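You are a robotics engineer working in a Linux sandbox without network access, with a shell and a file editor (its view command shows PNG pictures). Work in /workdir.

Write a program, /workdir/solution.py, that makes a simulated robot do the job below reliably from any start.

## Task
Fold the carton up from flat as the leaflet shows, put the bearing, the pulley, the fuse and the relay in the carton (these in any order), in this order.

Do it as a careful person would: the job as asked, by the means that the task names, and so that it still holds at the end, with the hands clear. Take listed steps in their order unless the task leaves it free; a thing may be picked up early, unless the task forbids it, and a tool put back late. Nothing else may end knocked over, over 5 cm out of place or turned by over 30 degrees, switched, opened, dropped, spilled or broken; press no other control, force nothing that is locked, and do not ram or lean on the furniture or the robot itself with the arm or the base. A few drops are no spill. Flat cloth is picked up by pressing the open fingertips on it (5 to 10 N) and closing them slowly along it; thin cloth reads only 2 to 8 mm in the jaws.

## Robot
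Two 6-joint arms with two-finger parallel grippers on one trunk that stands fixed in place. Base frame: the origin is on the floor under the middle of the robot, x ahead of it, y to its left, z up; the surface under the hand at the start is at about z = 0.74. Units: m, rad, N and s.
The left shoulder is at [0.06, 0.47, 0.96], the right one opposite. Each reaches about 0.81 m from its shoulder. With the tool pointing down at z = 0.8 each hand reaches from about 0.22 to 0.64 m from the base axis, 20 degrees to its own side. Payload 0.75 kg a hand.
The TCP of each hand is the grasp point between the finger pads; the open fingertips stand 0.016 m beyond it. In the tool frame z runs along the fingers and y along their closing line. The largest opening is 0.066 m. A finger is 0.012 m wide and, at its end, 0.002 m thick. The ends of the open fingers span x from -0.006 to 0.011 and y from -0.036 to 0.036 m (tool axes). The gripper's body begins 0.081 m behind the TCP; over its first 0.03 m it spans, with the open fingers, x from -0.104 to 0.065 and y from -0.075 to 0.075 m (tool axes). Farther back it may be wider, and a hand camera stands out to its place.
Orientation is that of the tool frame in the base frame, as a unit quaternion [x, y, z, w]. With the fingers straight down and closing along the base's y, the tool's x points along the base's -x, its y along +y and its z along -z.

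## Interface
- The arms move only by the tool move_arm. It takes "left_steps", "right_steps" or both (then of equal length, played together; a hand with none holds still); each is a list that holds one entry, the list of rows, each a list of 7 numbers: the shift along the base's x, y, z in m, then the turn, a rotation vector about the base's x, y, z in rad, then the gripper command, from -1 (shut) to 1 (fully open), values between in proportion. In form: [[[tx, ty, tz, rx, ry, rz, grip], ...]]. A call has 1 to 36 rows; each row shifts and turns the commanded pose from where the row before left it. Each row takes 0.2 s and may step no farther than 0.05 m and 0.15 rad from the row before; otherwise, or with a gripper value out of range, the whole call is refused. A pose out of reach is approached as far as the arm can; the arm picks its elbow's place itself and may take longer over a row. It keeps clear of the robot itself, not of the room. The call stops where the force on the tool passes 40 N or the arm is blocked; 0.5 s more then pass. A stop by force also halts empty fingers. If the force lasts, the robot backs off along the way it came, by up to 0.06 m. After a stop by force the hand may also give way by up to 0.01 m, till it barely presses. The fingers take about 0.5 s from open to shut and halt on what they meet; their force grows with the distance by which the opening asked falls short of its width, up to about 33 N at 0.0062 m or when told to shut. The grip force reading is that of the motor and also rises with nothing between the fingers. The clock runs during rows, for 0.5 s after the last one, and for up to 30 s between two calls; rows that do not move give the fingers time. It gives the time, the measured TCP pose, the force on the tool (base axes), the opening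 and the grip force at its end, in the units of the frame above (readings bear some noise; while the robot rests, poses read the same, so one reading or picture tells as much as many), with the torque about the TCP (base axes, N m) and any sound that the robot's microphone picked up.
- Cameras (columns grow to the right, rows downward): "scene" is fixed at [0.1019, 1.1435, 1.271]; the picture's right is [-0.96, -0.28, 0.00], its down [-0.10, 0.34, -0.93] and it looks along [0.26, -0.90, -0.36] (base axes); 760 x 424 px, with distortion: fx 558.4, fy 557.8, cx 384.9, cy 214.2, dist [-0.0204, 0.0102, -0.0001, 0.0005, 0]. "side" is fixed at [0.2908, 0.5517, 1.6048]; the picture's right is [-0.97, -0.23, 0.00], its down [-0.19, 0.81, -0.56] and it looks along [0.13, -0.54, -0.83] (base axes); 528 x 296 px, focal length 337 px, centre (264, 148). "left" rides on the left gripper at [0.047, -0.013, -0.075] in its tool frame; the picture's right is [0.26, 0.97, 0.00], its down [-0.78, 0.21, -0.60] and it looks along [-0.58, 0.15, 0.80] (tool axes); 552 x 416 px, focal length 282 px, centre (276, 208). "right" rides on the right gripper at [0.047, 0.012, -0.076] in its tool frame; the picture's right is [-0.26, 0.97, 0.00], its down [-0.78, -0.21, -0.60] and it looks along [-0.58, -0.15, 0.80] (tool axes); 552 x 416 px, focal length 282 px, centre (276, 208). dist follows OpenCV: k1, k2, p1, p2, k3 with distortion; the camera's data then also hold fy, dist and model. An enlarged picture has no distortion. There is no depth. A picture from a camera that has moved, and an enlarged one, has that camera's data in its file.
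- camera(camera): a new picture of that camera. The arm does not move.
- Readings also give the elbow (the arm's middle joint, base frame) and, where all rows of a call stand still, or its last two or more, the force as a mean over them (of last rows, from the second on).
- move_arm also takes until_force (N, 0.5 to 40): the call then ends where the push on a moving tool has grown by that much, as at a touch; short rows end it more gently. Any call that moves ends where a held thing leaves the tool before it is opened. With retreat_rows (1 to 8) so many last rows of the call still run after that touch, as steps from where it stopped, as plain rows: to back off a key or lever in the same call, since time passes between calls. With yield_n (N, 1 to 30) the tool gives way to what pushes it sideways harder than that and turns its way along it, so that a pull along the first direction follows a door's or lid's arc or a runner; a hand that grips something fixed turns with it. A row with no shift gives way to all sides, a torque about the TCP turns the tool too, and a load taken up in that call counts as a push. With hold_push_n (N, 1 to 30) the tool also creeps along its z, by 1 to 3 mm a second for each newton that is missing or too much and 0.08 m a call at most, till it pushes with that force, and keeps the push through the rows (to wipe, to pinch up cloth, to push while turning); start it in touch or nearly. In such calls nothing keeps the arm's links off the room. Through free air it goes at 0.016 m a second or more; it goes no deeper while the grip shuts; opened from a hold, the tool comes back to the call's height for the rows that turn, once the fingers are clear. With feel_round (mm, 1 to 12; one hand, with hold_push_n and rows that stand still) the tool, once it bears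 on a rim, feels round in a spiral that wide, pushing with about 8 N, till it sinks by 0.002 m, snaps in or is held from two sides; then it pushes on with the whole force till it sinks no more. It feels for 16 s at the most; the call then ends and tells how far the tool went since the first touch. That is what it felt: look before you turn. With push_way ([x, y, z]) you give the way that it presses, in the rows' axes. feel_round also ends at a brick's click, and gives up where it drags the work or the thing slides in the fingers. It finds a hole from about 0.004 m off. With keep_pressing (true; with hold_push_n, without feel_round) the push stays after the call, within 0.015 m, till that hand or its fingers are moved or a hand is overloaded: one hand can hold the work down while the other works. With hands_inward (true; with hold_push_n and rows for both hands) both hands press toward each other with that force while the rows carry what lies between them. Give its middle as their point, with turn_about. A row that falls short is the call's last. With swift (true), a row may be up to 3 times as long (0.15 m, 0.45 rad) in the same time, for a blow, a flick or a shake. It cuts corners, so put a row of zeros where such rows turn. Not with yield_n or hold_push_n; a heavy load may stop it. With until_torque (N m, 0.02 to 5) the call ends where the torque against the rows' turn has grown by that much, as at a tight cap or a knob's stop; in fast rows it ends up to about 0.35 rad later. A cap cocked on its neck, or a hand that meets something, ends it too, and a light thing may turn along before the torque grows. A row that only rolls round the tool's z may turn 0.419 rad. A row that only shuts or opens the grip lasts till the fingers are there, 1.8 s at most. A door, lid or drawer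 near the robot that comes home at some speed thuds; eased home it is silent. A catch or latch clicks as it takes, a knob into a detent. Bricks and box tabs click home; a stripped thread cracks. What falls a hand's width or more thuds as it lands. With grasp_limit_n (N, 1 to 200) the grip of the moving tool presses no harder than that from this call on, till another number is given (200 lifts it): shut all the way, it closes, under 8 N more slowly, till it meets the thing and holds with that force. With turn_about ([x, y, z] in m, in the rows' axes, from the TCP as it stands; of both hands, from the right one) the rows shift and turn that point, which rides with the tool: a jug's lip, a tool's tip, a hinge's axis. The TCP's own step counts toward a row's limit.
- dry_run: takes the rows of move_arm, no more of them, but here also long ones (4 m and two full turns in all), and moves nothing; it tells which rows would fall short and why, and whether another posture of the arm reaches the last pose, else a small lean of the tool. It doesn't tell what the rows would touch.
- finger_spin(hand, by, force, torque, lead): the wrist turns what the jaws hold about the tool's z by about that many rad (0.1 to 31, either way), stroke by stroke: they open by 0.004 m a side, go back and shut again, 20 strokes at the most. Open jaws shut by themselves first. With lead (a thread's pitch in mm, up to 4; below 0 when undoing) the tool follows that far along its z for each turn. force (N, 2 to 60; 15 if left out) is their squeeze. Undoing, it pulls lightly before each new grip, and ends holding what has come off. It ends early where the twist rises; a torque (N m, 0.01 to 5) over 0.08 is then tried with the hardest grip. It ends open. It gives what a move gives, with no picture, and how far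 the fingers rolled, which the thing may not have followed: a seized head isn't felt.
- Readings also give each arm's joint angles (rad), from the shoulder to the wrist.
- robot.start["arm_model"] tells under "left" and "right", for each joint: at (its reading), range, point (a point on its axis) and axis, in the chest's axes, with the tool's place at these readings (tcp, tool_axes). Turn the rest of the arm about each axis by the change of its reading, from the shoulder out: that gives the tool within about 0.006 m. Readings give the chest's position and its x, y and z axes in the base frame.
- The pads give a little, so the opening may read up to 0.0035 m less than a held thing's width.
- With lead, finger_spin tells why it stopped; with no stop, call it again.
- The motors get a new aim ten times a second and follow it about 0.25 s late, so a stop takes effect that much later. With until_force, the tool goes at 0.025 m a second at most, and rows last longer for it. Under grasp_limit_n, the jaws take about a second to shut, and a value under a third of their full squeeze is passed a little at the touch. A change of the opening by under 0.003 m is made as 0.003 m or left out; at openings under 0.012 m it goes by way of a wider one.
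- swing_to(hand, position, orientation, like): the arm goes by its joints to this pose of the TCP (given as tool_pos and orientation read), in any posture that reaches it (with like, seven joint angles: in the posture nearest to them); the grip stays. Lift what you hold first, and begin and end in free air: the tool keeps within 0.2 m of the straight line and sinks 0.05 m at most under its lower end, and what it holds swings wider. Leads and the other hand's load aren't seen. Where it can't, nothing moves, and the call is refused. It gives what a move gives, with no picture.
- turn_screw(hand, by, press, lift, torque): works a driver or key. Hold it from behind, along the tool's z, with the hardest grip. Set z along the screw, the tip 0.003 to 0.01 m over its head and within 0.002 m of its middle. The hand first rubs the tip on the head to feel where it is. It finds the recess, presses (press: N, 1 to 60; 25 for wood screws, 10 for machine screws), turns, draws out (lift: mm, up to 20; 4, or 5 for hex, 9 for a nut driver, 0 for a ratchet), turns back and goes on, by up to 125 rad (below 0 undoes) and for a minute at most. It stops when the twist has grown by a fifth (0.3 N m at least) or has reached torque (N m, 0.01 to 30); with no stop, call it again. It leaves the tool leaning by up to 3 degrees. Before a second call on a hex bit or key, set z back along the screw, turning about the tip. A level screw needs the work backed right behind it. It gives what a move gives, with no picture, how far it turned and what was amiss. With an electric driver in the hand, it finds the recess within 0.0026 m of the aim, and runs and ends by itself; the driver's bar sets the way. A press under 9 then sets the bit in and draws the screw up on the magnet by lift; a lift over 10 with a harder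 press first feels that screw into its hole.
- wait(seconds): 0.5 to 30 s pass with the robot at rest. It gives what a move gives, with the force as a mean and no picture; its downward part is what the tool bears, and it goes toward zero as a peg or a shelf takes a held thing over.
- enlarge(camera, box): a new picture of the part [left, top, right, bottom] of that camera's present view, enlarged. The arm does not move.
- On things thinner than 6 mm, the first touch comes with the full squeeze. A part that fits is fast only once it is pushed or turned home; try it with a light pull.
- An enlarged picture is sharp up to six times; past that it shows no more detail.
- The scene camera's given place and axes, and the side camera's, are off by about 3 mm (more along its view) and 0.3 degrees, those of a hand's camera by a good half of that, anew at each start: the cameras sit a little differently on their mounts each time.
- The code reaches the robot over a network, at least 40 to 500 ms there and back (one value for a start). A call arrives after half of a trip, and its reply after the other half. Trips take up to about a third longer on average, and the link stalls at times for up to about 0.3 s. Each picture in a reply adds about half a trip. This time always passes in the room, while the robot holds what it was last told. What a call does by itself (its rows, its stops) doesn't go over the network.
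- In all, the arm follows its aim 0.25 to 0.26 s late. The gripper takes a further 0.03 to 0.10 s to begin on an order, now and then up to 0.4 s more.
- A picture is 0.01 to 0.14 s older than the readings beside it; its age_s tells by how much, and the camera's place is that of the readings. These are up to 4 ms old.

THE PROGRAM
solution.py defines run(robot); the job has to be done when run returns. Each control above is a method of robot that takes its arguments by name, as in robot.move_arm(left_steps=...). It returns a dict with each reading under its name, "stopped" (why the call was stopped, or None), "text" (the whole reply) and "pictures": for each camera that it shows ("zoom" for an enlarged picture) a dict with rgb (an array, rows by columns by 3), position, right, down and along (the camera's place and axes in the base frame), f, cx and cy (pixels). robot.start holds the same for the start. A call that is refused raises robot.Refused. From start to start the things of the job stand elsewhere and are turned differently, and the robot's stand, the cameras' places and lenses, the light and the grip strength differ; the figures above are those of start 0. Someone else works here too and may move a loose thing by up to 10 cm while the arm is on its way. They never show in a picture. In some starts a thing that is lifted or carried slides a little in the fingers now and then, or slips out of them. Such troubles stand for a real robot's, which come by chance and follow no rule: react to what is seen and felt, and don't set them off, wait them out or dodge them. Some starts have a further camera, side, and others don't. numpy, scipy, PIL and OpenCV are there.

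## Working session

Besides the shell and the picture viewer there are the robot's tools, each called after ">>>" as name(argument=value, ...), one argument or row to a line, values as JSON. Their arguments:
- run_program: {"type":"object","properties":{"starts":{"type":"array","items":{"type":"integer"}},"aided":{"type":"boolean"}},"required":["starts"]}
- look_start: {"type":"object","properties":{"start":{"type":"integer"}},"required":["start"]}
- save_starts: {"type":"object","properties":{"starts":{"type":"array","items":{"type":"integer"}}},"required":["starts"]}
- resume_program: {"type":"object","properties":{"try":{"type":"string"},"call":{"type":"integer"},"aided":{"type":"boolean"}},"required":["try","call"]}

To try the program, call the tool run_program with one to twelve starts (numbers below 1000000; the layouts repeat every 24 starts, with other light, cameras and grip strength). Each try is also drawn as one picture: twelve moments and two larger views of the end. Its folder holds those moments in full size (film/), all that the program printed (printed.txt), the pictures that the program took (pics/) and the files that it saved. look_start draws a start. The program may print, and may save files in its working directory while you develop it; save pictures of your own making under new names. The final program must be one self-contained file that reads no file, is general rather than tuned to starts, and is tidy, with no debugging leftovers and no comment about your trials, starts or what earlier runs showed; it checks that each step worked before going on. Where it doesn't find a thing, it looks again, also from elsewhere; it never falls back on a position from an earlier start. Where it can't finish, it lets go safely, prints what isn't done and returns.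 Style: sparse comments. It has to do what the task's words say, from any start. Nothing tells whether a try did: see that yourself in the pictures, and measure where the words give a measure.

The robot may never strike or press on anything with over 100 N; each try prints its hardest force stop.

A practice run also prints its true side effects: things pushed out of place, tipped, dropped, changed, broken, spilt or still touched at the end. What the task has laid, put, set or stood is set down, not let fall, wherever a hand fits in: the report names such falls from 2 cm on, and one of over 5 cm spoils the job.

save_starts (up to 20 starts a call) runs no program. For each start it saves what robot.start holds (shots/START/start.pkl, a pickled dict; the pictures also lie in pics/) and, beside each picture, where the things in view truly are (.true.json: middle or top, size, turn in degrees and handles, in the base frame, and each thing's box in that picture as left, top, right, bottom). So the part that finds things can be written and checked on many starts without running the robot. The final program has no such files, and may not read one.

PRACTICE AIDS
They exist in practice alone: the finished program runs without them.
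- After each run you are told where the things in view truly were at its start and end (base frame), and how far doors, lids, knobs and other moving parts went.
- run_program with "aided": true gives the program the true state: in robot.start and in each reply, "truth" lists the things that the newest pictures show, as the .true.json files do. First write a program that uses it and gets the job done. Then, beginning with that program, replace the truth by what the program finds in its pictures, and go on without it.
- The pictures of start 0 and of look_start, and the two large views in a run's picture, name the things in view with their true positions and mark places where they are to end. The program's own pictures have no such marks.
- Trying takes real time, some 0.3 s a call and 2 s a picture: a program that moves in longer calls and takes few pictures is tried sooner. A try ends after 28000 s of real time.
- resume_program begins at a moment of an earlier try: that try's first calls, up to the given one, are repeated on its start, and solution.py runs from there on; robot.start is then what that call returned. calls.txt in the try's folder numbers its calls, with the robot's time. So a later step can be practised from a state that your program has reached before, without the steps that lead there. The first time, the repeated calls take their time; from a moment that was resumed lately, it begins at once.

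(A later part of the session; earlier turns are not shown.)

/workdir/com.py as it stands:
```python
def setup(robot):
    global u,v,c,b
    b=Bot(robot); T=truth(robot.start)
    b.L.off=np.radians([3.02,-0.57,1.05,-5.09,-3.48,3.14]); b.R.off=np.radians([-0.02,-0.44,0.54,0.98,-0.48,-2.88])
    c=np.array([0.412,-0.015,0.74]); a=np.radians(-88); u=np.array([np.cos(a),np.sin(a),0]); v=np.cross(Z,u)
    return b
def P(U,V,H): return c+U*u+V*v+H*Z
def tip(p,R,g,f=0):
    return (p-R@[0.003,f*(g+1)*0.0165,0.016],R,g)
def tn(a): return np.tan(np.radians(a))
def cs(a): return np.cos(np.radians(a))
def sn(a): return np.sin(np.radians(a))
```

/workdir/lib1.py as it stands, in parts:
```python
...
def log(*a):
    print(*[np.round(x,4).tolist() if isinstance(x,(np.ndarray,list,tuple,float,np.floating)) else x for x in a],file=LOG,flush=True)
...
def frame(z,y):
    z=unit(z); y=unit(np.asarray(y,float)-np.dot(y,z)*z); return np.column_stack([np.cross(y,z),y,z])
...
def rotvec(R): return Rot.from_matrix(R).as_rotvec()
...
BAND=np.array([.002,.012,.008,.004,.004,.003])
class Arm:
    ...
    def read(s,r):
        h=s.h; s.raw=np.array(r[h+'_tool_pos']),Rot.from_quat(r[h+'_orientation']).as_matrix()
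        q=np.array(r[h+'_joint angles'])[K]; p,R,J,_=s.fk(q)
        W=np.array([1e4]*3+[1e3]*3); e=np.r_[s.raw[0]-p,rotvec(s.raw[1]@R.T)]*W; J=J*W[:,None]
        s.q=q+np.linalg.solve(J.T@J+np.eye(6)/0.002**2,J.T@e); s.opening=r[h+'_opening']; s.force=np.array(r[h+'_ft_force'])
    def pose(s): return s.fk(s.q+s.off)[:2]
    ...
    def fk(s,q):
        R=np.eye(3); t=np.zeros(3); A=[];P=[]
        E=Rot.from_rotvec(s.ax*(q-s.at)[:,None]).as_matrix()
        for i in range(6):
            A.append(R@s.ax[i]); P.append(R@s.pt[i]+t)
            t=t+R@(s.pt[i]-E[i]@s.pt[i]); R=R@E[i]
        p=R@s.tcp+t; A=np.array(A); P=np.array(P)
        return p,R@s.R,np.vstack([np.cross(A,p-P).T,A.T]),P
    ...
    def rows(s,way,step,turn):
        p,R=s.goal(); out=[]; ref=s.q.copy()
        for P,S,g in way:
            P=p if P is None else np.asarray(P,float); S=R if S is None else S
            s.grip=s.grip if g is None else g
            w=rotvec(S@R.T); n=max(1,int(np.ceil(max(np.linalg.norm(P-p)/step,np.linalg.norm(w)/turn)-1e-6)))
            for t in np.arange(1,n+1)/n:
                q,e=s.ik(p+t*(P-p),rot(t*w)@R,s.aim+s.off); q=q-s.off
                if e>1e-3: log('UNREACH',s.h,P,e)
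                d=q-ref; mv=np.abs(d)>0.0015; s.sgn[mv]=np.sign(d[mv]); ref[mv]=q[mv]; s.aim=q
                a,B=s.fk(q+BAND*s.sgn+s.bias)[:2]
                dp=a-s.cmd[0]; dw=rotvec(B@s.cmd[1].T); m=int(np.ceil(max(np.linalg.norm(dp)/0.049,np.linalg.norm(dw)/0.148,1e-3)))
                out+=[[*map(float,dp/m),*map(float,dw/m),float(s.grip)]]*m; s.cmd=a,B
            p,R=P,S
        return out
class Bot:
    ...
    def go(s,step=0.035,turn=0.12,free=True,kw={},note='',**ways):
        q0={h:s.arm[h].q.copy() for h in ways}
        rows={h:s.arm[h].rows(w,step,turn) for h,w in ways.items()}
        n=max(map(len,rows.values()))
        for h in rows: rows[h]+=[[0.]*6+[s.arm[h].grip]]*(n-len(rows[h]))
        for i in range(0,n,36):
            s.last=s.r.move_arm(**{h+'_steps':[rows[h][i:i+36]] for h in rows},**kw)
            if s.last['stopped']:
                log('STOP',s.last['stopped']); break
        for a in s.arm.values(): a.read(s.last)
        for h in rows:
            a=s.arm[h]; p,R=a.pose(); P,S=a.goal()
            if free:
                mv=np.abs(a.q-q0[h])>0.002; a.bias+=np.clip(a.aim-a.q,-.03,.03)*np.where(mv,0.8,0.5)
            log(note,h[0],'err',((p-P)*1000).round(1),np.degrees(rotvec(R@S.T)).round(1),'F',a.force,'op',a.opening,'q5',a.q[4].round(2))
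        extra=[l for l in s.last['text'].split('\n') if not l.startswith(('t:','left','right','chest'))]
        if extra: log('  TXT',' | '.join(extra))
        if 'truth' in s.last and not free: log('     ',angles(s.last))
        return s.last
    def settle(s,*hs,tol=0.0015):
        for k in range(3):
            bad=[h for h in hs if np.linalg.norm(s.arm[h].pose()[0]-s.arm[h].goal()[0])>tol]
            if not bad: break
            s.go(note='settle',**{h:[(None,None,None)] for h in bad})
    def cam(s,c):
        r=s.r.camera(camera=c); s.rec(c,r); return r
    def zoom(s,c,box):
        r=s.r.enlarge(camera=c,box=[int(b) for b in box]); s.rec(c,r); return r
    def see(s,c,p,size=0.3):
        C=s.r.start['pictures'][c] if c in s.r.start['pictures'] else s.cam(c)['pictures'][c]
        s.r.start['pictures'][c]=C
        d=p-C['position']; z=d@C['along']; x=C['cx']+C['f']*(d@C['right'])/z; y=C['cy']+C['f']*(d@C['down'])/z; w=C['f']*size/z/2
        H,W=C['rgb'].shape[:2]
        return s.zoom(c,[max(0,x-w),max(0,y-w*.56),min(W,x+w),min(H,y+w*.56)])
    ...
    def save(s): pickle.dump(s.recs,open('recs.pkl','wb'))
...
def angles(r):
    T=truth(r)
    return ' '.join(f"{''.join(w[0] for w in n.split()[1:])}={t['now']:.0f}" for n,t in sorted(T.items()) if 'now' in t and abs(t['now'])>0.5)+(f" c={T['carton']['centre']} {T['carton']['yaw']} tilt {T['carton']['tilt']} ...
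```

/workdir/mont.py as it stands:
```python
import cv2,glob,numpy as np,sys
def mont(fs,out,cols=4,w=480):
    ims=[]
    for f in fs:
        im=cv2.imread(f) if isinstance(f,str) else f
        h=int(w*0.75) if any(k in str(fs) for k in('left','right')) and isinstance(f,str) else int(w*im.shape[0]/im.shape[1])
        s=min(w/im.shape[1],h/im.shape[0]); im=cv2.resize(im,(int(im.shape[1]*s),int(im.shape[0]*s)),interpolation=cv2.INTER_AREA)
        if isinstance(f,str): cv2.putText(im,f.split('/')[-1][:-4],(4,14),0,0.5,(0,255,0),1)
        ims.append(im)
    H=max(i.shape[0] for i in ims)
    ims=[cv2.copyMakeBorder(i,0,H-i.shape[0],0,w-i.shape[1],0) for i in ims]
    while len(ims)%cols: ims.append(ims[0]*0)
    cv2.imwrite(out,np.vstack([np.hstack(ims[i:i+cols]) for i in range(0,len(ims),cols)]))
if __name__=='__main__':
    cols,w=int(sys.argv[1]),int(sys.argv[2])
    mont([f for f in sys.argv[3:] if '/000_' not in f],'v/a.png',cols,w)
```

```bash
cd /workdir; cat > lg.sh <<'E'
#!/bin/bash
d=$(ls -d runs/*|tail -1); python3 - "$d/log.txt" <<'P'
import sys,re
t=open(sys.argv[1]).read(); t=re.sub(r'\n {5,}',' || ',t).replace(', ',' '); print(t)
P
python3 mont.py ${1:-2} ${2:-640} $d/pics/*zoom.png
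E
chmod +x lg.sh; ./lg.sh
```

```text
UNREACH left [0.2844 0.0788 0.9192] 0.0059
UNREACH left [0.2844 0.0788 0.9192] 0.0424
UNREACH left [0.2855 0.0488 0.7842] 0.0586
UNREACH left [0.2855 0.0488 0.7842] 0.0757
UNREACH left [0.2855 0.0488 0.7842] 0.0934
UNREACH left [0.2855 0.0488 0.7842] 0.1112
 r err [-2.8 -3.3 -2.6] [-0.2 1.6 0.1] F [-5.2 -4.1 4.2] op 0.0 q5 0.63
 l err [-1.1 5.5 -0.3] [1.0 -0.7 0.9] F [-3.1 5.8 3.8] op 0.0659 q5 0.69
settle l err [-0.9 0.0 -0.2] [0.6 -0.3 0.0] F [-3.4 6.4 4.0] op 0.0659 q5 0.68
settle r err [0.1 0.0 -1.4] [-0.1 0.5 0.4] F [2.0 0.8 -5.1] op 0.0 q5 0.62
hold0.005 r err [-2.0 -1.2 -0.3] [-0.1 0.1 0.1] F [-5.6 -5.2 5.7] op 0.0 q5 0.57 || c=[0.413 -0.014 0.741] -88.0 tilt 0
hold-0.002 r err [0.2 1.3 6.6] [0.5 -0.3 0.1] F [-7.7 -7.3 13.7] op 0.0 q5 0.57 || c=[0.415 -0.012 0.741] -88.0 tilt 0
hold-0.01 r err [2.9 4.5 14.3] [1.2 -0.6 -0.1] F [-9.3 -10.6 23.6] op 0.0 q5 0.56 || c=[0.418 -0.009 0.741] -88.0 tilt 0
UNREACH left [0.2855 0.0488 0.7732] 0.0236
UNREACH left [0.2855 0.0488 0.7732] 0.0473
UNREACH left [0.2855 0.0488 0.7732] 0.0709
UNREACH left [0.2855 0.0488 0.7732] 0.0945
UNREACH left [0.2855 0.0488 0.7732] 0.1181
down0.004 l err [-0.4 2.2 1.2] [0.2 -0.1 -0.6] F [-2.1 1.9 10.5] op 0.0659 q5 0.64 || c=[0.418 -0.008 0.741] -88.0 tilt 0
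UNREACH left [0.2855 0.0488 0.7692] 0.0241
UNREACH left [0.2855 0.0488 0.7692] 0.0483
UNREACH left [0.2855 0.0488 0.7692] 0.0724
UNREACH left [0.2855 0.0488 0.7692] 0.0966
UNREACH left [0.2855 0.0488 0.7692] 0.1207
down0 l err [-0.9 0.8 5.1] [0.7 -0.6 -1.6] F [-9.8 15.9 21.1] op 0.0659 q5 0.64 || c=[0.418 -0.008 0.741] -88.0 tilt 0
UNREACH left [0.2855 0.0488 0.7662] 0.0204
UNREACH left [0.2855 0.0488 0.7662] 0.0409
UNREACH left [0.2855 0.0488 0.7662] 0.0613
UNREACH left [0.2855 0.0488 0.7662] 0.0817
UNREACH left [0.2855 0.0488 0.7662] 0.1022
UNREACH left [0.2855 0.0488 0.7662] 0.1226
down-0.003 l err [-1.1 0.2 8.0] [0.8 -0.9 -1.8] F [-11.6 18.7 26.3] op 0.0659 q5 0.65 || c=[0.418 -0.008 0.741] -88.0 tilt 0
UNREACH left [0.2925 0.0491 0.7672] 0.0197
UNREACH left [0.2925 0.0491 0.7672] 0.0394
UNREACH left [0.2925 0.0491 0.7672] 0.0592
UNREACH left [0.2925 0.0491 0.7672] 0.0789
UNREACH left [0.2925 0.0491 0.7672] 0.0986
UNREACH left [0.2925 0.0491 0.7672] 0.1183
STOP stopped in row 6 (left hand): the force on the tool passed its limit at 40 N (the readings are from after the stop); the commanded pose is now the measured one
in-0.138 l err [-8.2 0.1 7.2] [1.8 -0.9 -3.0] F [-1.8 2.6 3.4] op 0.0659 q5 0.65
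  TXT stops so far: 1 the hardest at 40 N | stopped in row 6 (left hand): the force on the tool passed its limit at 40 N (the readings are from after the stop); the commanded pose is now the measured one || c=[0.418 -0.008 0.741] -88.0 tilt 0
UNREACH left [0.2975 0.0492 0.7672] 0.0231
UNREACH left [0.2975 0.0492 0.7672] 0.0463
UNREACH left [0.2975 0.0492 0.7672] 0.0694
UNREACH left [0.2975 0.0492 0.7672] 0.0925
UNREACH left [0.2975 0.0492 0.7672] 0.1156
in-0.133 l err [-13.0 -0.5 7.2] [2.2 -1.0 -4.0] F [-2.8 -0.2 5.5] op 0.0659 q5 0.65
  TXT stops so far: 1 the hardest at 40 N || c=[0.418 -0.008 0.741] -88.0 tilt 0
UNREACH left [0.3025 0.0494 0.7672] 0.0226
UNREACH left [0.3025 0.0494 0.7672] 0.0452
UNREACH left [0.3025 0.0494 0.7672] 0.0677
UNREACH left [0.3025 0.0494 0.7672] 0.0903
UNREACH left [0.3025 0.0494 0.7672] 0.1129
in-0.128 l err [-8.0 1.5 8.8] [1.9 -0.9 -2.9] F [-2.4 6.4 2.5] op 0.0659 q5 0.65
  TXT stops so far: 1 the hardest at 40 N || c=[0.418 -0.008 0.741] -88.0 tilt 0
UNREACH left [0.3046 0.0495 0.7735] 0.0215
UNREACH left [0.3046 0.0495 0.7735] 0.043
UNREACH left [0.3046 0.0495 0.7735] 0.0646
UNREACH left [0.3046 0.0495 0.7735] 0.0861
UNREACH left [0.3046 0.0495 0.7735] 0.1076
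a5 l err [-8.4 0.7 8.3] [2.0 -1.0 -2.9] F [-0.2 0.3 -5.6] op 0.0659 q5 0.66
  TXT stops so far: 1 the hardest at 40 N || c=[0.418 -0.007 0.741] -88.0 tilt 0
UNREACH left [0.3052 0.0495 0.7777] 0.0209
UNREACH left [0.3052 0.0495 0.7777] 0.0418
UNREACH left [0.3052 0.0495 0.7777] 0.0628
UNREACH left [0.3052 0.0495 0.7777] 0.0837
UNREACH left [0.3052 0.0495 0.7777] 0.1046
a10 l err [-7.8 -0.9 8.8] [1.5 -0.9 -3.1] F [1.7 -3.5 -6.1] op 0.0659 q5 0.65
  TXT stops so far: 1 the hardest at 40 N || c=[0.419 -0.007 0.741] -88.0 tilt 0
UNREACH left [0.3061 0.0495 0.7819] 0.0203
UNREACH left [0.3061 0.0495 0.7819] 0.0406
UNREACH left [0.3061 0.0495 0.7819] 0.0609
UNREACH left [0.3061 0.0495 0.7819] 0.0812
UNREACH left [0.3061 0.0495 0.7819] 0.1015
a15 l err [-8.2 -0.8 9.1] [1.6 -1.1 -3.1] F [1.6 -3.0 -6.2] op 0.0659 q5 0.66
  TXT stops so far: 1 the hardest at 40 N || c=[0.419 -0.007 0.741] -88.0 tilt 0
UNREACH left [0.3074 0.0496 0.786] 0.0196
UNREACH left [0.3074 0.0496 0.786] 0.0393
UNREACH left [0.3074 0.0496 0.786] 0.0589
UNREACH left [0.3074 0.0496 0.786] 0.0786
UNREACH left [0.3074 0.0496 0.786] 0.0982
a20 l err [-8.1 -0.0 8.3] [1.8 -1.0 -3.1] F [1.5 -2.6 -6.5] op 0.0659 q5 0.67
  TXT stops so far: 1 the hardest at 40 N || c=[0.419 -0.007 0.741] -88.0 tilt 0
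UNREACH left [0.311 0.0497 0.7937] 0.0183
UNREACH left [0.311 0.0497 0.7937] 0.0365
UNREACH left [0.311 0.0497 0.7937] 0.0548
UNREACH left [0.311 0.0497 0.7937] 0.0731
UNREACH left [0.311 0.0497 0.7937] 0.0914
a30 l err [-8.3 0.7 6.8] [1.9 -1.0 -3.2] F [0.4 0.2 -7.5] op 0.0659 q5 0.68
  TXT stops so far: 1 the hardest at 40 N || c=[0.419 -0.007 0.741] -88.0 tilt 0
UNREACH left [0.3188 0.05 0.8039] 0.0202
UNREACH left [0.3188 0.05 0.8039] 0.0404
UNREACH left [0.3188 0.05 0.8039] 0.0606
UNREACH left [0.3188 0.05 0.8039] 0.0808
a45 l err [-8.0 0.7 7.6] [1.9 -0.9 -3.0] F [0.4 0.2 -6.3] op 0.0659 q5 0.69
  TXT stops so far: 1 the hardest at 40 N || c=[0.419 -0.007 0.741] -88.0 tilt 0
UNREACH left [0.3289 0.0503 0.8117] 0.0176
UNREACH left [0.3289 0.0503 0.8117] 0.0352
UNREACH left [0.3289 0.0503 0.8117] 0.0528
UNREACH left [0.3289 0.0503 0.8117] 0.0704
a60 l err [-7.8 0.9 6.9] [2.1 -1.1 -3.0] F [0.3 -1.7 -5.7] op 0.0659 q5 0.7
  TXT stops so far: 1 the hardest at 40 N || c=[0.419 -0.007 0.741] -88.0 tilt 0
UNREACH left [0.3408 0.0508 0.8166] 0.0202
UNREACH left [0.3408 0.0508 0.8166] 0.0404
UNREACH left [0.3408 0.0508 0.8166] 0.0606
a75 l err [-7.3 1.7 6.0] [2.1 -0.9 -2.8] F [-2.6 5.4 0.1] op 0.0659 q5 0.7
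  TXT stops so far: 1 the hardest at 40 N || c=[0.419 -0.007 0.741] -88.0 tilt 0
UNREACH left [0.3534 0.0512 0.8182] 0.0173
UNREACH left [0.3534 0.0512 0.8182] 0.0347
UNREACH left [0.3534 0.0512 0.8182] 0.052
a90 l err [-7.7 0.7 8.5] [1.8 -1.0 -2.9] F [-4.2 6.7 2.2] op 0.0659 q5 0.7
  TXT stops so far: 1 the hardest at 40 N || c=[0.419 -0.007 0.741] -88.0 tilt 0
UNREACH left [0.3408 0.0508 0.8166] 0.0202
UNREACH left [0.3408 0.0508 0.8166] 0.0404
UNREACH left [0.3408 0.0508 0.8166] 0.0606
back75 l err [-7.6 1.3 6.3] [2.0 -0.9 -3.0] F [4.8 -9.6 -5.8] op 0.0659 q5 0.7
  TXT stops so far: 1 the hardest at 40 N || c=[0.419 -0.007 0.741] -88.0 tilt 0
UNREACH left [0.3289 0.0503 0.8117] 0.0235
UNREACH left [0.3289 0.0503 0.8117] 0.0469
UNREACH left [0.3289 0.0503 0.8117] 0.0704
back60 l err [-8.3 -0.3 7.7] [1.8 -0.9 -2.9] F [0.6 -2.4 2.0] op 0.0659 q5 0.7
  TXT stops so far: 1 the hardest at 40 N || c=[0.419 -0.007 0.741] -88.0 tilt 0
UNREACH left [0.3188 0.05 0.8039] 0.027
UNREACH left [0.3188 0.05 0.8039] 0.0539
UNREACH left [0.3188 0.05 0.8039] 0.0808
back45 l err [-8.3 0.1 8.6] [1.7 -1.2 -3.0] F [0.5 -1.5 3.9] op 0.0659 q5 0.69
  TXT stops so far: 1 the hardest at 40 N || c=[0.419 -0.007 0.741] -88.0 tilt 0
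UNREACH left [0.311 0.0497 0.7937] 0.0228
UNREACH left [0.311 0.0497 0.7937] 0.0457
UNREACH left [0.311 0.0497 0.7937] 0.0685
UNREACH left [0.311 0.0497 0.7937] 0.0914
back30 l err [-8.3 1.3 9.3] [1.7 -1.2 -3.1] F [0.4 -1.4 3.3] op 0.0659 q5 0.68
  TXT stops so far: 1 the hardest at 40 N || c=[0.419 -0.007 0.741] -88.0 tilt 0
UNREACH left [0.3061 0.0495 0.7819] 0.0254
UNREACH left [0.3061 0.0495 0.7819] 0.0507
UNREACH left [0.3061 0.0495 0.7819] 0.0761
UNREACH left [0.3061 0.0495 0.7819] 0.1015
back15 l err [-8.5 1.7 8.5] [1.9 -1.0 -3.0] F [0.7 -1.7 3.5] op 0.0659 q5 0.67
  TXT stops so far: 1 the hardest at 40 N || c=[0.419 -0.007 0.741] -88.0 tilt 0
```

View /workdir/v/a.png

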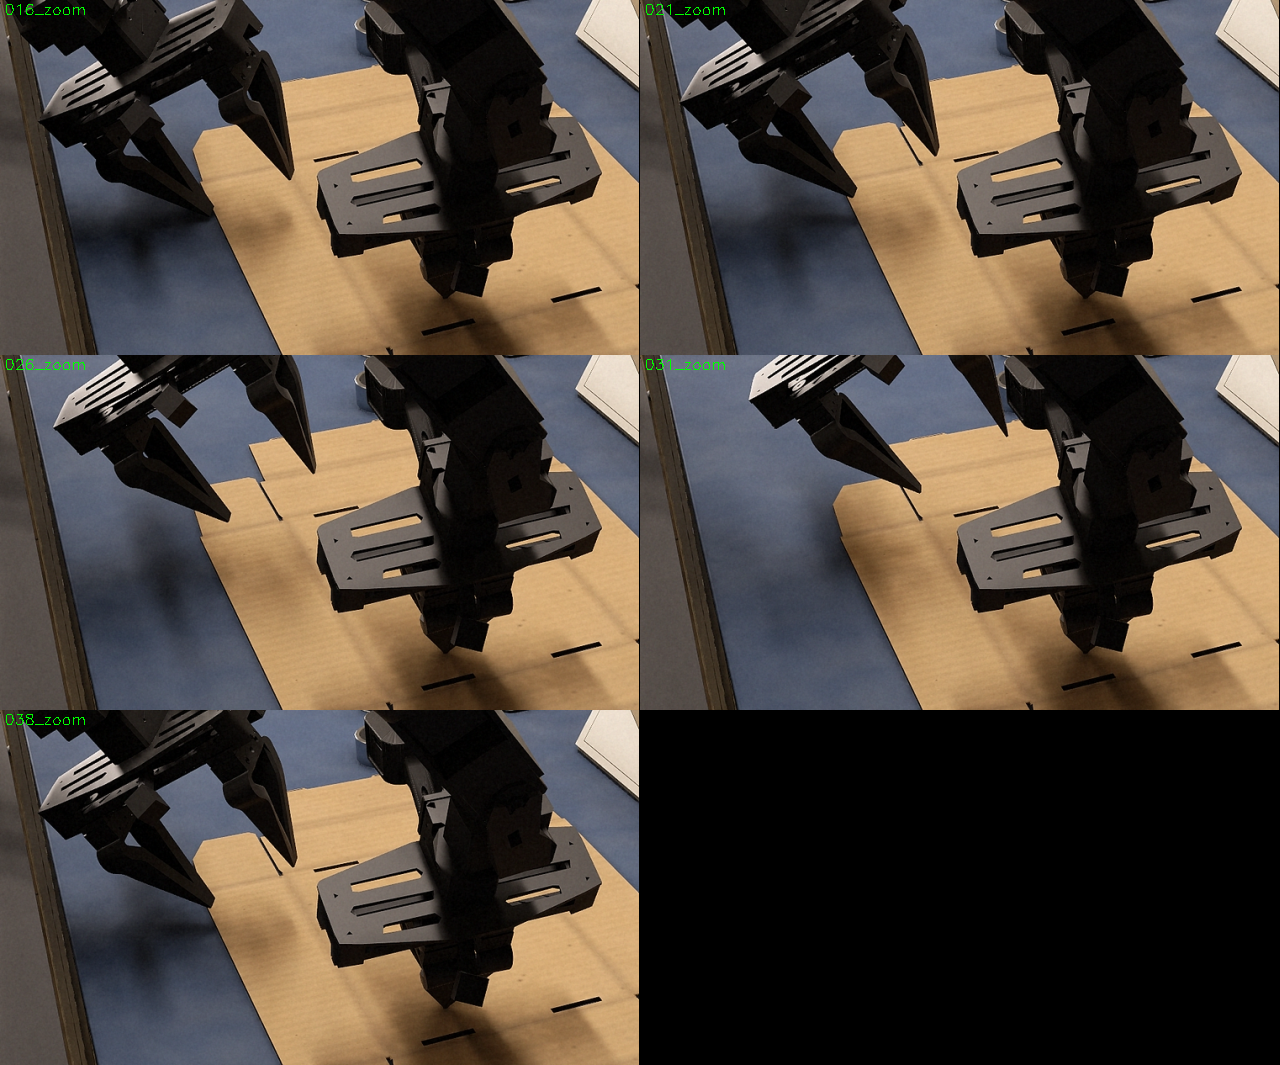

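```bash
cd /workdir; python3 - <<'E'
s=open('lib1.py').read()
s=s.replace("if e>1e-3: log('UNREACH',s.h,P,e)","if e>1e-3: raise RuntimeError(f'UNREACH {s.h} {P} {e} {q}')")
s=s.replace("log('STOP',s.last['stopped']); break\n        for a in s.arm.values(): a.read(s.last)","log('STOP',s.last['stopped'][:90]); break\n        for a in s.arm.values(): a.read(s.last)\n        if s.last['stopped']:\n            for h in rows: a=s.arm[h]; a.cmd=a.raw; a.aim=a.q.copy()")
s=s.replace("('t:','left','right','chest')","('t:','left','right','chest','stop')")
s=s.replace("            log(note,h[0],'err'","            if note: log(note,h[0],'err'").replace("s.go(note='settle',","s.go(")
s=s.replace("np.degrees(rotvec(R@S.T)).round(1),'F',a.force,'op',a.opening,'q5',a.q[4].round(2))","'F',a.force.round().astype(int))")
s=s.replace("if 'truth' in s.last and not free:","if 'truth' in s.last and note:")
s=s.replace("""c={T['carton']['centre']} {T['carton']['yaw']} tilt {T['carton']['tilt']}""","""c={[round(x*1000) for x in T['carton']['centre']]} {T['carton']['yaw']:.0f} {T['carton']['tilt']}""")
open('lib1.py','w').write(s)
E
cat >> com.py <<'E'
def loc(a,f=0):
    p,R=a.pose(); d=p+R@[0.003,f*a.opening/2,0.016]-c
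    return np.array([d@u,d@v,d[2]])
def touch(h,U,V,H,R,g,f=0,d=0.002):
    a=b.arm[h]; z=loc(a,f)[2]
    for k in range(14):
        H-=d; b.go(free=False,**{h:[tip(P(U,V,H),R,g,f)]}); z1=loc(a,f)[2]
        if z1-H>0.003 and z-z1<0.0007: break
        z=z1
    log('touch',h,(loc(a,f)*1000).round(1),a.force); return z1
E
cat > e4.py <<'E'
def run(robot):
    b=setup(robot); b.cam('side')
    RH=frame(-Z-tn(25)*u,-v)
    RL=frame(-Z+tn(40)*v+tn(0)*u,v)
    b.go(right=[tip(P(.1,-.03,.15),RH,-1),tip(P(.1,-.03,.016),RH,-1)],left=[tip(P(-.09,-.142,.15),RL,1,-1),tip(P(-.08,-.142,.014),RL,1,-1)])
    b.settle('left','right')
    h=touch('right',.1,-.03,.016,RH,-1)
    b.go(right=[tip(P(.1,-.03,h-.006),RH,-1)],free=False,note='hold')
    h=touch('left',-.08,-.142,.014,RL,1,-1)
    def st(V,H,n=''):
        b.go(left=[tip(P(-.08,V,h+H),RL,1,-1)],free=False,step=.005); log(n,V,H,'at',((loc(b.L,-1)-[0,0,h])*1000).round(1),b.L.force.round(),angles(b.last))
    for V in (-.14,-.136,-.132,-.128,-.124,-.12): st(V,0)
    b.see('scene',P(-.06,-.1,.03),.3)
    for a in (3,6,10,15,20,30,45,60,75,90):
        st(-.077-.043*cs(a),.043*sn(a),a)
        if a in(15,45,90): b.see('scene',P(-.06,-.1,.03),.3)
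    for a in (75,60,45,30,15): st(-.077-.043*cs(a),.043*sn(a),a)
    b.save()
E
cat lib1.py com.py e4.py > solution.py
```

```text
(no output)
```

>>> run_program(
  starts=[4],
  aided=true,
)

```text
start 4: the program ran to its end; ended at 36 s after 34 calls; force stops 0; side effects: none; picture: runs/008_start4/film.png
truly, at the start (base frame, m): carton middle [0.412, -0.015, 0.741], turned -88.0 degrees; bearing middle [0.458, 0.274, 0.75], turned 107.0 degrees; carton inside top [0.416, -0.014, 0.743], turned -88.0 degrees; pulley middle [0.488, 0.381, 0.755], turned 166.0 degrees; fuse middle [0.283, -0.354, 0.754], turned 149.0 degrees; relay middle [0.627, -0.362, 0.756], turned 27.0 degrees; carton left front ear middle [0.302, 0.131, 0.741], turned to 0.0 degrees (shut 90.0, open 0.0); carton left outer wall middle [0.407, 0.133, 0.741], turned to 0.0 degrees (shut 90.0, open 0.0); carton left wall top middle [0.405, 0.165, 0.741], turned to 0.0 degrees (shut 90.0, open 0.0); carton left inner wall middle [0.404, 0.197, 0.741], turned to 0.0 degrees (shut 90.0, open 0.0); carton right front ear middle [0.314, -0.168, 0.741], turned to 0.0 degrees (shut 90.0, open 0.0); carton front wall middle [0.307, -0.019, 0.741], turned to 0.0 degrees (shut 90.0, open 0.0); carton right outer wall middle [0.418, -0.162, 0.741], turned to 0.0 degrees (shut 90.0, open 0.0); carton right wall top middle [0.42, -0.194, 0.741], turned to 0.0 degrees (shut 90.0, open 0.0); carton right inner wall middle [0.421, -0.226, 0.741], turned to 0.0 degrees (shut 90.0, open 0.0); carton left back ear middle [0.511, 0.139, 0.741], turned to 0.0 degrees (shut 90.0, open 0.0)
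truly, at the end (base frame, m): carton middle [0.412, -0.015, 0.741], turned -88.0 degrees; bearing middle [0.458, 0.274, 0.75], turned 107.0 degrees; carton inside top [0.416, -0.014, 0.743], turned -88.0 degrees; pulley middle [0.488, 0.381, 0.755], turned 166.0 degrees; fuse middle [0.283, -0.354, 0.754], turned 149.0 degrees; relay middle [0.627, -0.362, 0.756], turned 27.0 degrees; carton right outer wall middle [0.418, -0.162, 0.741], turned to 0.0 degrees (shut 90.0, open 0.0); carton right wall top middle [0.42, -0.194, 0.741], turned to 0.0 degrees (shut 90.0, open 0.0); carton right front ear middle [0.314, -0.168, 0.741], turned to 0.0 degrees (shut 90.0, open 0.0); carton right inner wall middle [0.421, -0.226, 0.741], turned to 0.0 degrees (shut 90.0, open 0.0); carton left front ear middle [0.302, 0.131, 0.741], turned to 0.0 degrees (shut 90.0, open 0.0); carton front wall middle [0.307, -0.019, 0.741], turned to 0.0 degrees (shut 90.0, open 0.0); carton right back ear middle [0.523, -0.16, 0.741], turned to 0.0 degrees (shut 90.0, open 0.0); carton left outer wall middle [0.407, 0.133, 0.741], turned to 0.0 degrees (shut 90.0, open 0.0); carton left wall top middle [0.405, 0.165, 0.741], turned to 0.0 degrees (shut 90.0, open 0.0); carton back wall middle [0.518, -0.01, 0.741], turned to 0.0 degrees (shut 90.0, open 0.0)
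truly, parts that move: carton left front ear turns from 90 (shut) to 0 (open) degrees: 0 at the start, 0 to 0 on the way, 0 at the end; carton left outer wall turns from 90 (shut) to 0 (open) degrees: 0 at the start, 0 to 0 on the way, 0 at the end; carton left wall top turns from 90 (shut) to 0 (open) degrees: 0 at the start, 0 to 0 on the way, 0 at the end; carton left inner wall turns from 90 (shut) to 0 (open) degrees: 0 at the start, 0 to 0 on the way, 0 at the end; carton right front ear turns from 90 (shut) to 0 (open) degrees: 0 at the start, 0 to 0 on the way, 0 at the end; carton front wall turns from 90 (shut) to 0 (open) degrees: 0 at the start, 0 to 0 on the way, 0 at the end; carton right outer wall turns from 90 (shut) to 0 (open) degrees: 0 at the start, 0 to 0 on the way, 0 at the end; carton right wall top turns from 90 (shut) to 0 (open) degrees: 0 at the start, 0 to 0 on the way, 0 at the end
```

```bash
cd /workdir; ./lg.sh 2 560
```

```text
touch right [98.0 -29.1 15.5] [-5.3 -4.6 3.1]
hold r err [0.2 0.5 2.3] F [1 1 3] || c=[412 -15 741] -88 0
touch left [-87.2 -134.3 35.4] [2.7 6.5 11.2]
 -0.14 0 at [-87.7 -140.9 15.9] [0.0 0.0 -6.0]  c=[412 -15 741] -88 0
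 -0.136 0 at [-87.8 -137.0 16.2] [-2.0 3.0 2.0]  c=[412 -15 741] -88 0
 -0.132 0 at [-87.0 -133.2 16.7] [-3.0 8.0 3.0]  c=[412 -15 741] -88 0
 -0.128 0 at [-87.5 -129.3 16.8] [-3.0 7.0 4.0]  c=[412 -15 741] -88 0
 -0.124 0 at [-87.0 -125.1 17.3] [-2.0 8.0 3.0]  c=[412 -15 741] -88 0
 -0.12 0 at [-87.3 -121.3 16.7] [-3.0 7.0 3.0]  c=[412 -15 741] -88 0
3 -0.1199 0.0023 at [-86.3 -121.3 17.2] [-1.0 6.0 0.0]  c=[412 -15 741] -88 0
6 -0.1198 0.0045 at [-86.3 -120.9 17.7] [-1.0 7.0 0.0]  c=[412 -15 741] -88 0
10 -0.1193 0.0075 at [-86.9 -121.0 18.0] [1.0 1.0 -2.0]  c=[412 -15 741] -88 0
15 -0.1185 0.0111 at [-87.7 -121.6 18.1] [0.0 -0.0 -5.0]  c=[412 -15 741] -88 0
20 -0.1174 0.0147 at [-87.8 -121.2 19.0] [1.0 -1.0 -6.0]  c=[412 -15 741] -88 0
30 -0.1142 0.0215 at [-86.1 -114.7 38.0] [0.0 -0.0 -6.0]  c=[412 -15 741] -88 0
45 -0.1074 0.0304 at [-85.5 -107.5 46.2] [-0.0 -0.0 -6.0]  c=[412 -15 741] -88 0
60 -0.0985 0.0372 at [-83.3 -98.0 52.6] [1.0 1.0 -6.0]  c=[412 -15 741] -88 0
75 -0.0881 0.0415 at [-85.8 -87.4 55.6] [-3.0 5.0 -0.0]  c=[412 -15 741] -88 0
90 -0.077 0.043 at [-85.2 -76.2 59.9] [-4.0 8.0 2.0]  c=[412 -15 741] -88 0
75 -0.0881 0.0415 at [-85.7 -86.1 57.1] [5.0 -10.0 -4.0]  c=[412 -15 741] -88 0
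60 -0.0985 0.0372 at [-87.2 -97.7 50.6] [2.0 -4.0 0.0]  c=[412 -15 741] -88 0
45 -0.1074 0.0304 at [-87.4 -107.2 44.6] [2.0 -4.0 1.0]  c=[412 -15 741] -88 0
30 -0.1142 0.0215 at [-88.0 -114.1 37.5] [0.0 0.0 4.0]  c=[412 -15 741] -88 0
15 -0.1185 0.0111 at [-88.4 -118.7 28.1] [-0.0 -1.0 3.0]  c=[412 -15 741] -88 0
```

View /workdir/v/a.png

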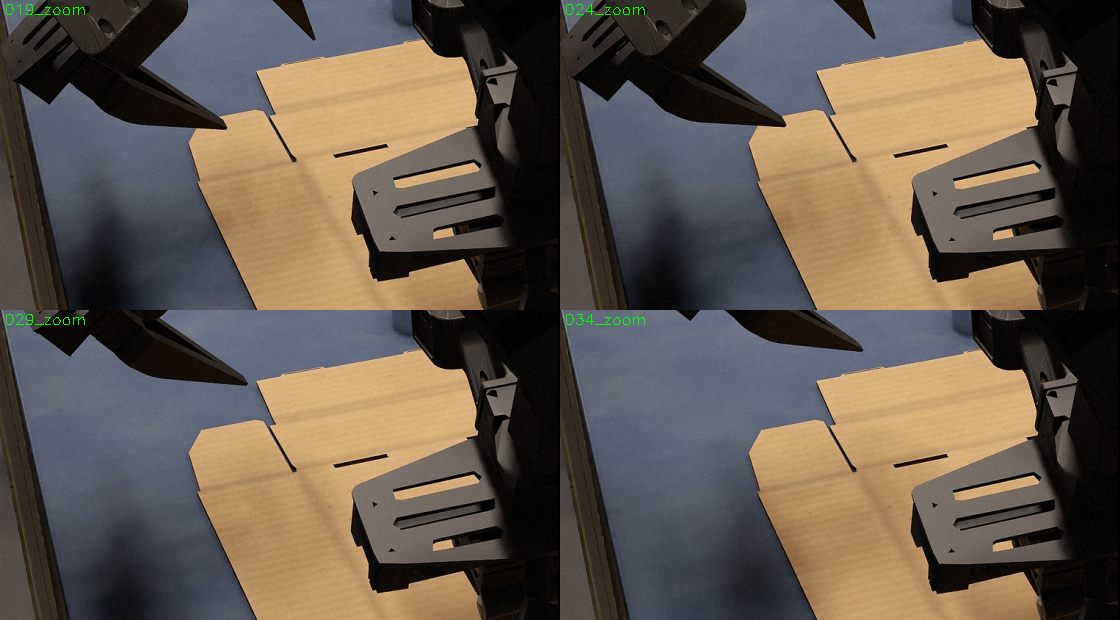

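```bash
cd /workdir; cat > e5.py <<'E'
def run(robot):
    b=setup(robot); out=[]
    RL=frame(-Z+tn(40)*v+tn(0)*u,v)
    r=b.go(left=[tip(P(-.09,-.142,.15),RL,1,-1),tip(P(-.08,-.142,.014),RL,1,-1)],note='x'); log([l for l in r['text'].split('\n') if ':' not in l or len(l)>80 or l.split(':')[0] not in robot.start][:5],b.last['text'][-400:])
    b.go(left=[tip(P(-.15,0,.15),frame(-Z,v),1)],right=[tip(P(.15,0,.12),frame(-Z-.4*u,-v),1)])
    BAND[:]=0
    q0={h:a.aim.copy() for h,a in b.arm.items()}
    for j in range(6):
        for d in list(range(0,45,5))+list(range(40,-45,-5))+list(range(-40,5,5)):
            w={}
            for h,a in b.arm.items():
                a.bias[:]=0; q=q0[h].copy(); q[j]+=d/1000; w[h]=[(*a.fk(q+a.off)[:2],1)]
            b.go(free=False,**w)
            out.append({h:(a.aim.copy(),a.q.copy(),a.fk(a.q)[2].T@np.r_[a.force,b.last[h+'_wrist_torque']]) for h,a in b.arm.items()})
    pickle.dump(out,open('fr.pkl','wb'))
E
cat lib1.py com.py e5.py > solution.py
cat > t6.py <<'E'
import pickle,numpy as np,cv2,glob
d=sorted(glob.glob('runs/*'))[-1]; out=pickle.load(open(d+'/fr.pkl','rb')); n=len(out)//6
img=np.full((2*300,6*260,3),255,np.uint8); np.set_printoptions(suppress=True,precision=1,linewidth=150)
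for r,h in enumerate(('left','right')):
  for j in range(6):
    A,Q,T=[np.array([o[h][k] for o in out[j*n:(j+1)*n]]) for k in range(3)]
    x=(A[:,j]-A[0,j])*1000; y=(Q[:,j]-A[0,j])*1000
    cv2.line(img,(j*260+30,r*300+250),(j*260+230,r*300+50),(200,200,200))
    cv2.polylines(img,[np.c_[j*260+130+x*2.5,r*300+150-y*2.5].astype(np.int32)],False,(0,0,0))
    for a,b in zip(x,y): cv2.circle(img,(int(j*260+130+a*2.5),int(r*300+150-b*2.5)),2,(0,0,255),-1)
    D=Q-A; print(h,j,'kp',np.polyfit(D[:,j],T[:,j],1).round(2),'corr',np.corrcoef(D[:,j],T[:,j])[0,1].round(2),'std others',Q.std(0)*1000,'meanD',D.mean(0)*1000)
cv2.imwrite('v/a.png',img)
E
```

```text
(no output)
```

>>> run_program(
  starts=[4],
)

```text
start 4: the program crashed; ended at 4 s after 1 calls; force stops 0; side effects: none; picture: runs/009_start4/film.png
truly, at the start (base frame, m): carton middle [0.412, -0.015, 0.741], turned -88.0 degrees; bearing middle [0.458, 0.274, 0.75], turned 107.0 degrees; carton inside top [0.416, -0.014, 0.743], turned -88.0 degrees; pulley middle [0.488, 0.381, 0.755], turned 166.0 degrees; fuse middle [0.283, -0.354, 0.754], turned 149.0 degrees; relay middle [0.627, -0.362, 0.756], turned 27.0 degrees; carton left front ear middle [0.302, 0.131, 0.741], turned to 0.0 degrees (shut 90.0, open 0.0); carton left outer wall middle [0.407, 0.133, 0.741], turned to 0.0 degrees (shut 90.0, open 0.0); carton left wall top middle [0.405, 0.165, 0.741], turned to 0.0 degrees (shut 90.0, open 0.0); carton left inner wall middle [0.404, 0.197, 0.741], turned to 0.0 degrees (shut 90.0, open 0.0); carton right front ear middle [0.314, -0.168, 0.741], turned to 0.0 degrees (shut 90.0, open 0.0); carton front wall middle [0.307, -0.019, 0.741], turned to 0.0 degrees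 (shut 90.0, open 0.0); carton right outer wall middle [0.418, -0.162, 0.741], turned to 0.0 degrees (shut 90.0, open 0.0); carton right wall top middle [0.42, -0.194, 0.741], turned to 0.0 degrees (shut 90.0, open 0.0); carton right inner wall middle [0.421, -0.226, 0.741], turned to 0.0 degrees (shut 90.0, open 0.0); carton left back ear middle [0.511, 0.139, 0.741], turned to 0.0 degrees (shut 90.0, open 0.0)
truly, at the end (base frame, m): carton middle [0.412, -0.015, 0.741], turned -88.0 degrees; bearing middle [0.458, 0.274, 0.75], turned 107.0 degrees; carton inside top [0.416, -0.014, 0.743], turned -88.0 degrees; pulley middle [0.488, 0.381, 0.755], turned 166.0 degrees; fuse middle [0.283, -0.354, 0.754], turned 149.0 degrees; relay middle [0.627, -0.362, 0.756], turned 27.0 degrees; carton left front ear middle [0.302, 0.131, 0.741], turned to 0.0 degrees (shut 90.0, open 0.0); carton front wall middle [0.307, -0.019, 0.741], turned to 0.0 degrees (shut 90.0, open 0.0); carton left outer wall middle [0.407, 0.133, 0.741], turned to 0.0 degrees (shut 90.0, open 0.0); carton left wall top middle [0.405, 0.165, 0.741], turned to 0.0 degrees (shut 90.0, open 0.0); carton left inner wall middle [0.404, 0.197, 0.741], turned to 0.0 degrees (shut 90.0, open 0.0); carton right front ear middle [0.314, -0.168, 0.741], turned to 0.0 degrees (shut 90.0, open 0.0); carton left back ear middle [0.511, 0.139, 0.741], turned to 0.0 degrees (shut 90.0, open 0.0); carton back wall middle [0.518, -0.01, 0.741], turned to 0.0 degrees (shut 90.0, open 0.0); carton right outer wall middle [0.418, -0.162, 0.741], turned to 0.0 degrees (shut 90.0, open 0.0); carton right wall top middle [0.42, -0.194, 0.741], turned to 0.0 degrees (shut 90.0, open 0.0)
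truly, parts that move: carton left front ear turns from 90 (shut) to 0 (open) degrees: 0 at the start, 0 to 0 on the way, 0 at the end; carton left outer wall turns from 90 (shut) to 0 (open) degrees: 0 at the start, 0 to 0 on the way, 0 at the end; carton left wall top turns from 90 (shut) to 0 (open) degrees: 0 at the start, 0 to 0 on the way, 0 at the end; carton left inner wall turns from 90 (shut) to 0 (open) degrees: 0 at the start, 0 to 0 on the way, 0 at the end; carton right front ear turns from 90 (shut) to 0 (open) degrees: 0 at the start, 0 to 0 on the way, 0 at the end; carton front wall turns from 90 (shut) to 0 (open) degrees: 0 at the start, 0 to 0 on the way, 0 at the end; carton right outer wall turns from 90 (shut) to 0 (open) degrees: 0 at the start, 0 to 0 on the way, 0 at the end; carton right wall top turns from 90 (shut) to 0 (open) degrees: 0 at the start, 0 to 0 on the way, 0 at the end
Traceback (most recent call last):
  File "solution.py", line 132, in run
    r=b.go(left=[tip(P(-.09,-.142,.15),RL,1,-1),tip(P(-.08,-.142,.014),RL,1,-1)],note='x'); log([l for l in r['text'].split('\n') if ':' not in l or len(l)>80 or l.split(':')[0] not in robot.start][:5],b.last['text'][-400:])
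                                                                                            ~~~^^^^^^^^^^^^^^^^^^^^^^^^^^^^^^^^^^^^^^^^^^^^^^^^^^^^^^^^^^^^^^^^^^^^^^^^^^^^^^^^^^^^^^^^^^^^^^^^^^^^^^^^^^^^^^^^^^^^^^^^^^^^^^^^^
  File "solution.py", line 5, in log
    print(*[np.round(x,4).tolist() if isinstance(x,(np.ndarray,list,tuple,float,np.floating)) else x for x in a],file=LOG,flush=True)
            ~~~~~~~~^^^^^
numpy._core._exceptions._UFuncNoLoopError: ufunc 'multiply' did not contain a loop with signature matching types (dtype('<U142'), dtype('float64')) -> None
```

```bash
cd /workdir; cat $(ls -d runs/*|tail -1)/log.txt; python3 t6.py
```

```text
x l err [7.7, 7.4, 21.6] F [2, 4, 12]Traceback (most recent call last):
  File "/workdir/t6.py", line 2, in <module>
    d=sorted(glob.glob('runs/*'))[-1]; out=pickle.load(open(d+'/fr.pkl','rb')); n=len(out)//6
                                                       ~~~~^^^^^^^^^^^^^^^^^^
FileNotFoundError: [Errno 2] No such file or directory: 'runs/009_start4/fr.pkl'
```

View /workdir/v/a.png

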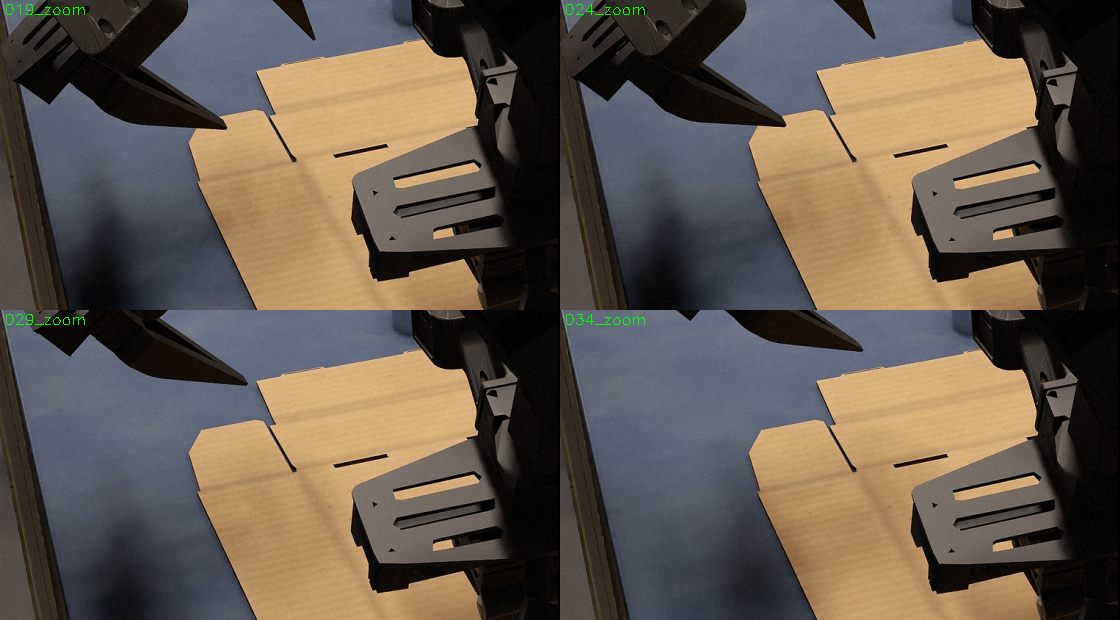

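```bash
cd /workdir; sed -i "s/; log(\[l for l in r\['text'\].*$/; log(r['text'][-330:]); b.cam('scene'); b.cam('side')/" e5.py; cat lib1.py com.py e5.py > solution.py
```

```text
(no output)
```

>>> run_program(
  starts=[4],
  aided=true,
)

```text
start 4: the program ran to its end; ended at 201 s after 214 calls; force stops 0; side effects: none; picture: runs/010_start4/film.png
truly, at the start (base frame, m): carton middle [0.412, -0.015, 0.741], turned -88.0 degrees; bearing middle [0.458, 0.274, 0.75], turned 107.0 degrees; carton inside top [0.416, -0.014, 0.743], turned -88.0 degrees; pulley middle [0.488, 0.381, 0.755], turned 166.0 degrees; fuse middle [0.283, -0.354, 0.754], turned 149.0 degrees; relay middle [0.627, -0.362, 0.756], turned 27.0 degrees; carton left front ear middle [0.302, 0.131, 0.741], turned to 0.0 degrees (shut 90.0, open 0.0); carton left outer wall middle [0.407, 0.133, 0.741], turned to 0.0 degrees (shut 90.0, open 0.0); carton left wall top middle [0.405, 0.165, 0.741], turned to 0.0 degrees (shut 90.0, open 0.0); carton left inner wall middle [0.404, 0.197, 0.741], turned to 0.0 degrees (shut 90.0, open 0.0); carton right front ear middle [0.314, -0.168, 0.741], turned to 0.0 degrees (shut 90.0, open 0.0); carton front wall middle [0.307, -0.019, 0.741], turned to 0.0 degrees (shut 90.0, open 0.0); carton right outer wall middle [0.418, -0.162, 0.741], turned to 0.0 degrees (shut 90.0, open 0.0); carton right wall top middle [0.42, -0.194, 0.741], turned to 0.0 degrees (shut 90.0, open 0.0); carton right inner wall middle [0.421, -0.226, 0.741], turned to 0.0 degrees (shut 90.0, open 0.0); carton left back ear middle [0.511, 0.139, 0.741], turned to 0.0 degrees (shut 90.0, open 0.0)
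truly, at the end (base frame, m): carton middle [0.412, -0.015, 0.741], turned -88.0 degrees; bearing middle [0.458, 0.274, 0.75], turned 107.0 degrees; carton inside top [0.416, -0.014, 0.743], turned -88.0 degrees; pulley middle [0.488, 0.381, 0.755], turned 166.0 degrees; fuse middle [0.283, -0.354, 0.754], turned 149.0 degrees; relay middle [0.627, -0.362, 0.756], turned 27.0 degrees; carton right outer wall middle [0.418, -0.162, 0.741], turned to 0.0 degrees (shut 90.0, open 0.0); carton right wall top middle [0.42, -0.194, 0.741], turned to 0.0 degrees (shut 90.0, open 0.0); carton right inner wall middle [0.421, -0.226, 0.741], turned to 0.0 degrees (shut 90.0, open 0.0); carton right front ear middle [0.314, -0.168, 0.741], turned to 0.0 degrees (shut 90.0, open 0.0); carton right back ear middle [0.523, -0.16, 0.741], turned to 0.0 degrees (shut 90.0, open 0.0); carton left outer wall middle [0.407, 0.133, 0.741], turned to 0.0 degrees (shut 90.0, open 0.0); carton left wall top middle [0.405, 0.165, 0.741], turned to 0.0 degrees (shut 90.0, open 0.0); carton left inner wall middle [0.404, 0.197, 0.741], turned to 0.0 degrees (shut 90.0, open 0.0); carton left front ear middle [0.302, 0.131, 0.741], turned to 0.0 degrees (shut 90.0, open 0.0); carton left back ear middle [0.511, 0.139, 0.741], turned to 0.0 degrees (shut 90.0, open 0.0)
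truly, parts that move: carton left front ear turns from 90 (shut) to 0 (open) degrees: 0 at the start, 0 to 0 on the way, 0 at the end; carton left outer wall turns from 90 (shut) to 0 (open) degrees: 0 at the start, 0 to 0 on the way, 0 at the end; carton left wall top turns from 90 (shut) to 0 (open) degrees: 0 at the start, 0 to 0 on the way, 0 at the end; carton left inner wall turns from 90 (shut) to 0 (open) degrees: 0 at the start, 0 to 0 on the way, 0 at the end; carton right front ear turns from 90 (shut) to 0 (open) degrees: 0 at the start, 0 to 0 on the way, 0 at the end; carton front wall turns from 90 (shut) to 0 (open) degrees: 0 at the start, 0 to 0 on the way, 0 at the end; carton right outer wall turns from 90 (shut) to 0 (open) degrees: 0 at the start, 0 to 0 on the way, 0 at the end; carton right wall top turns from 90 (shut) to 0 (open) degrees: 0 at the start, 0 to 0 on the way, 0 at the end
```

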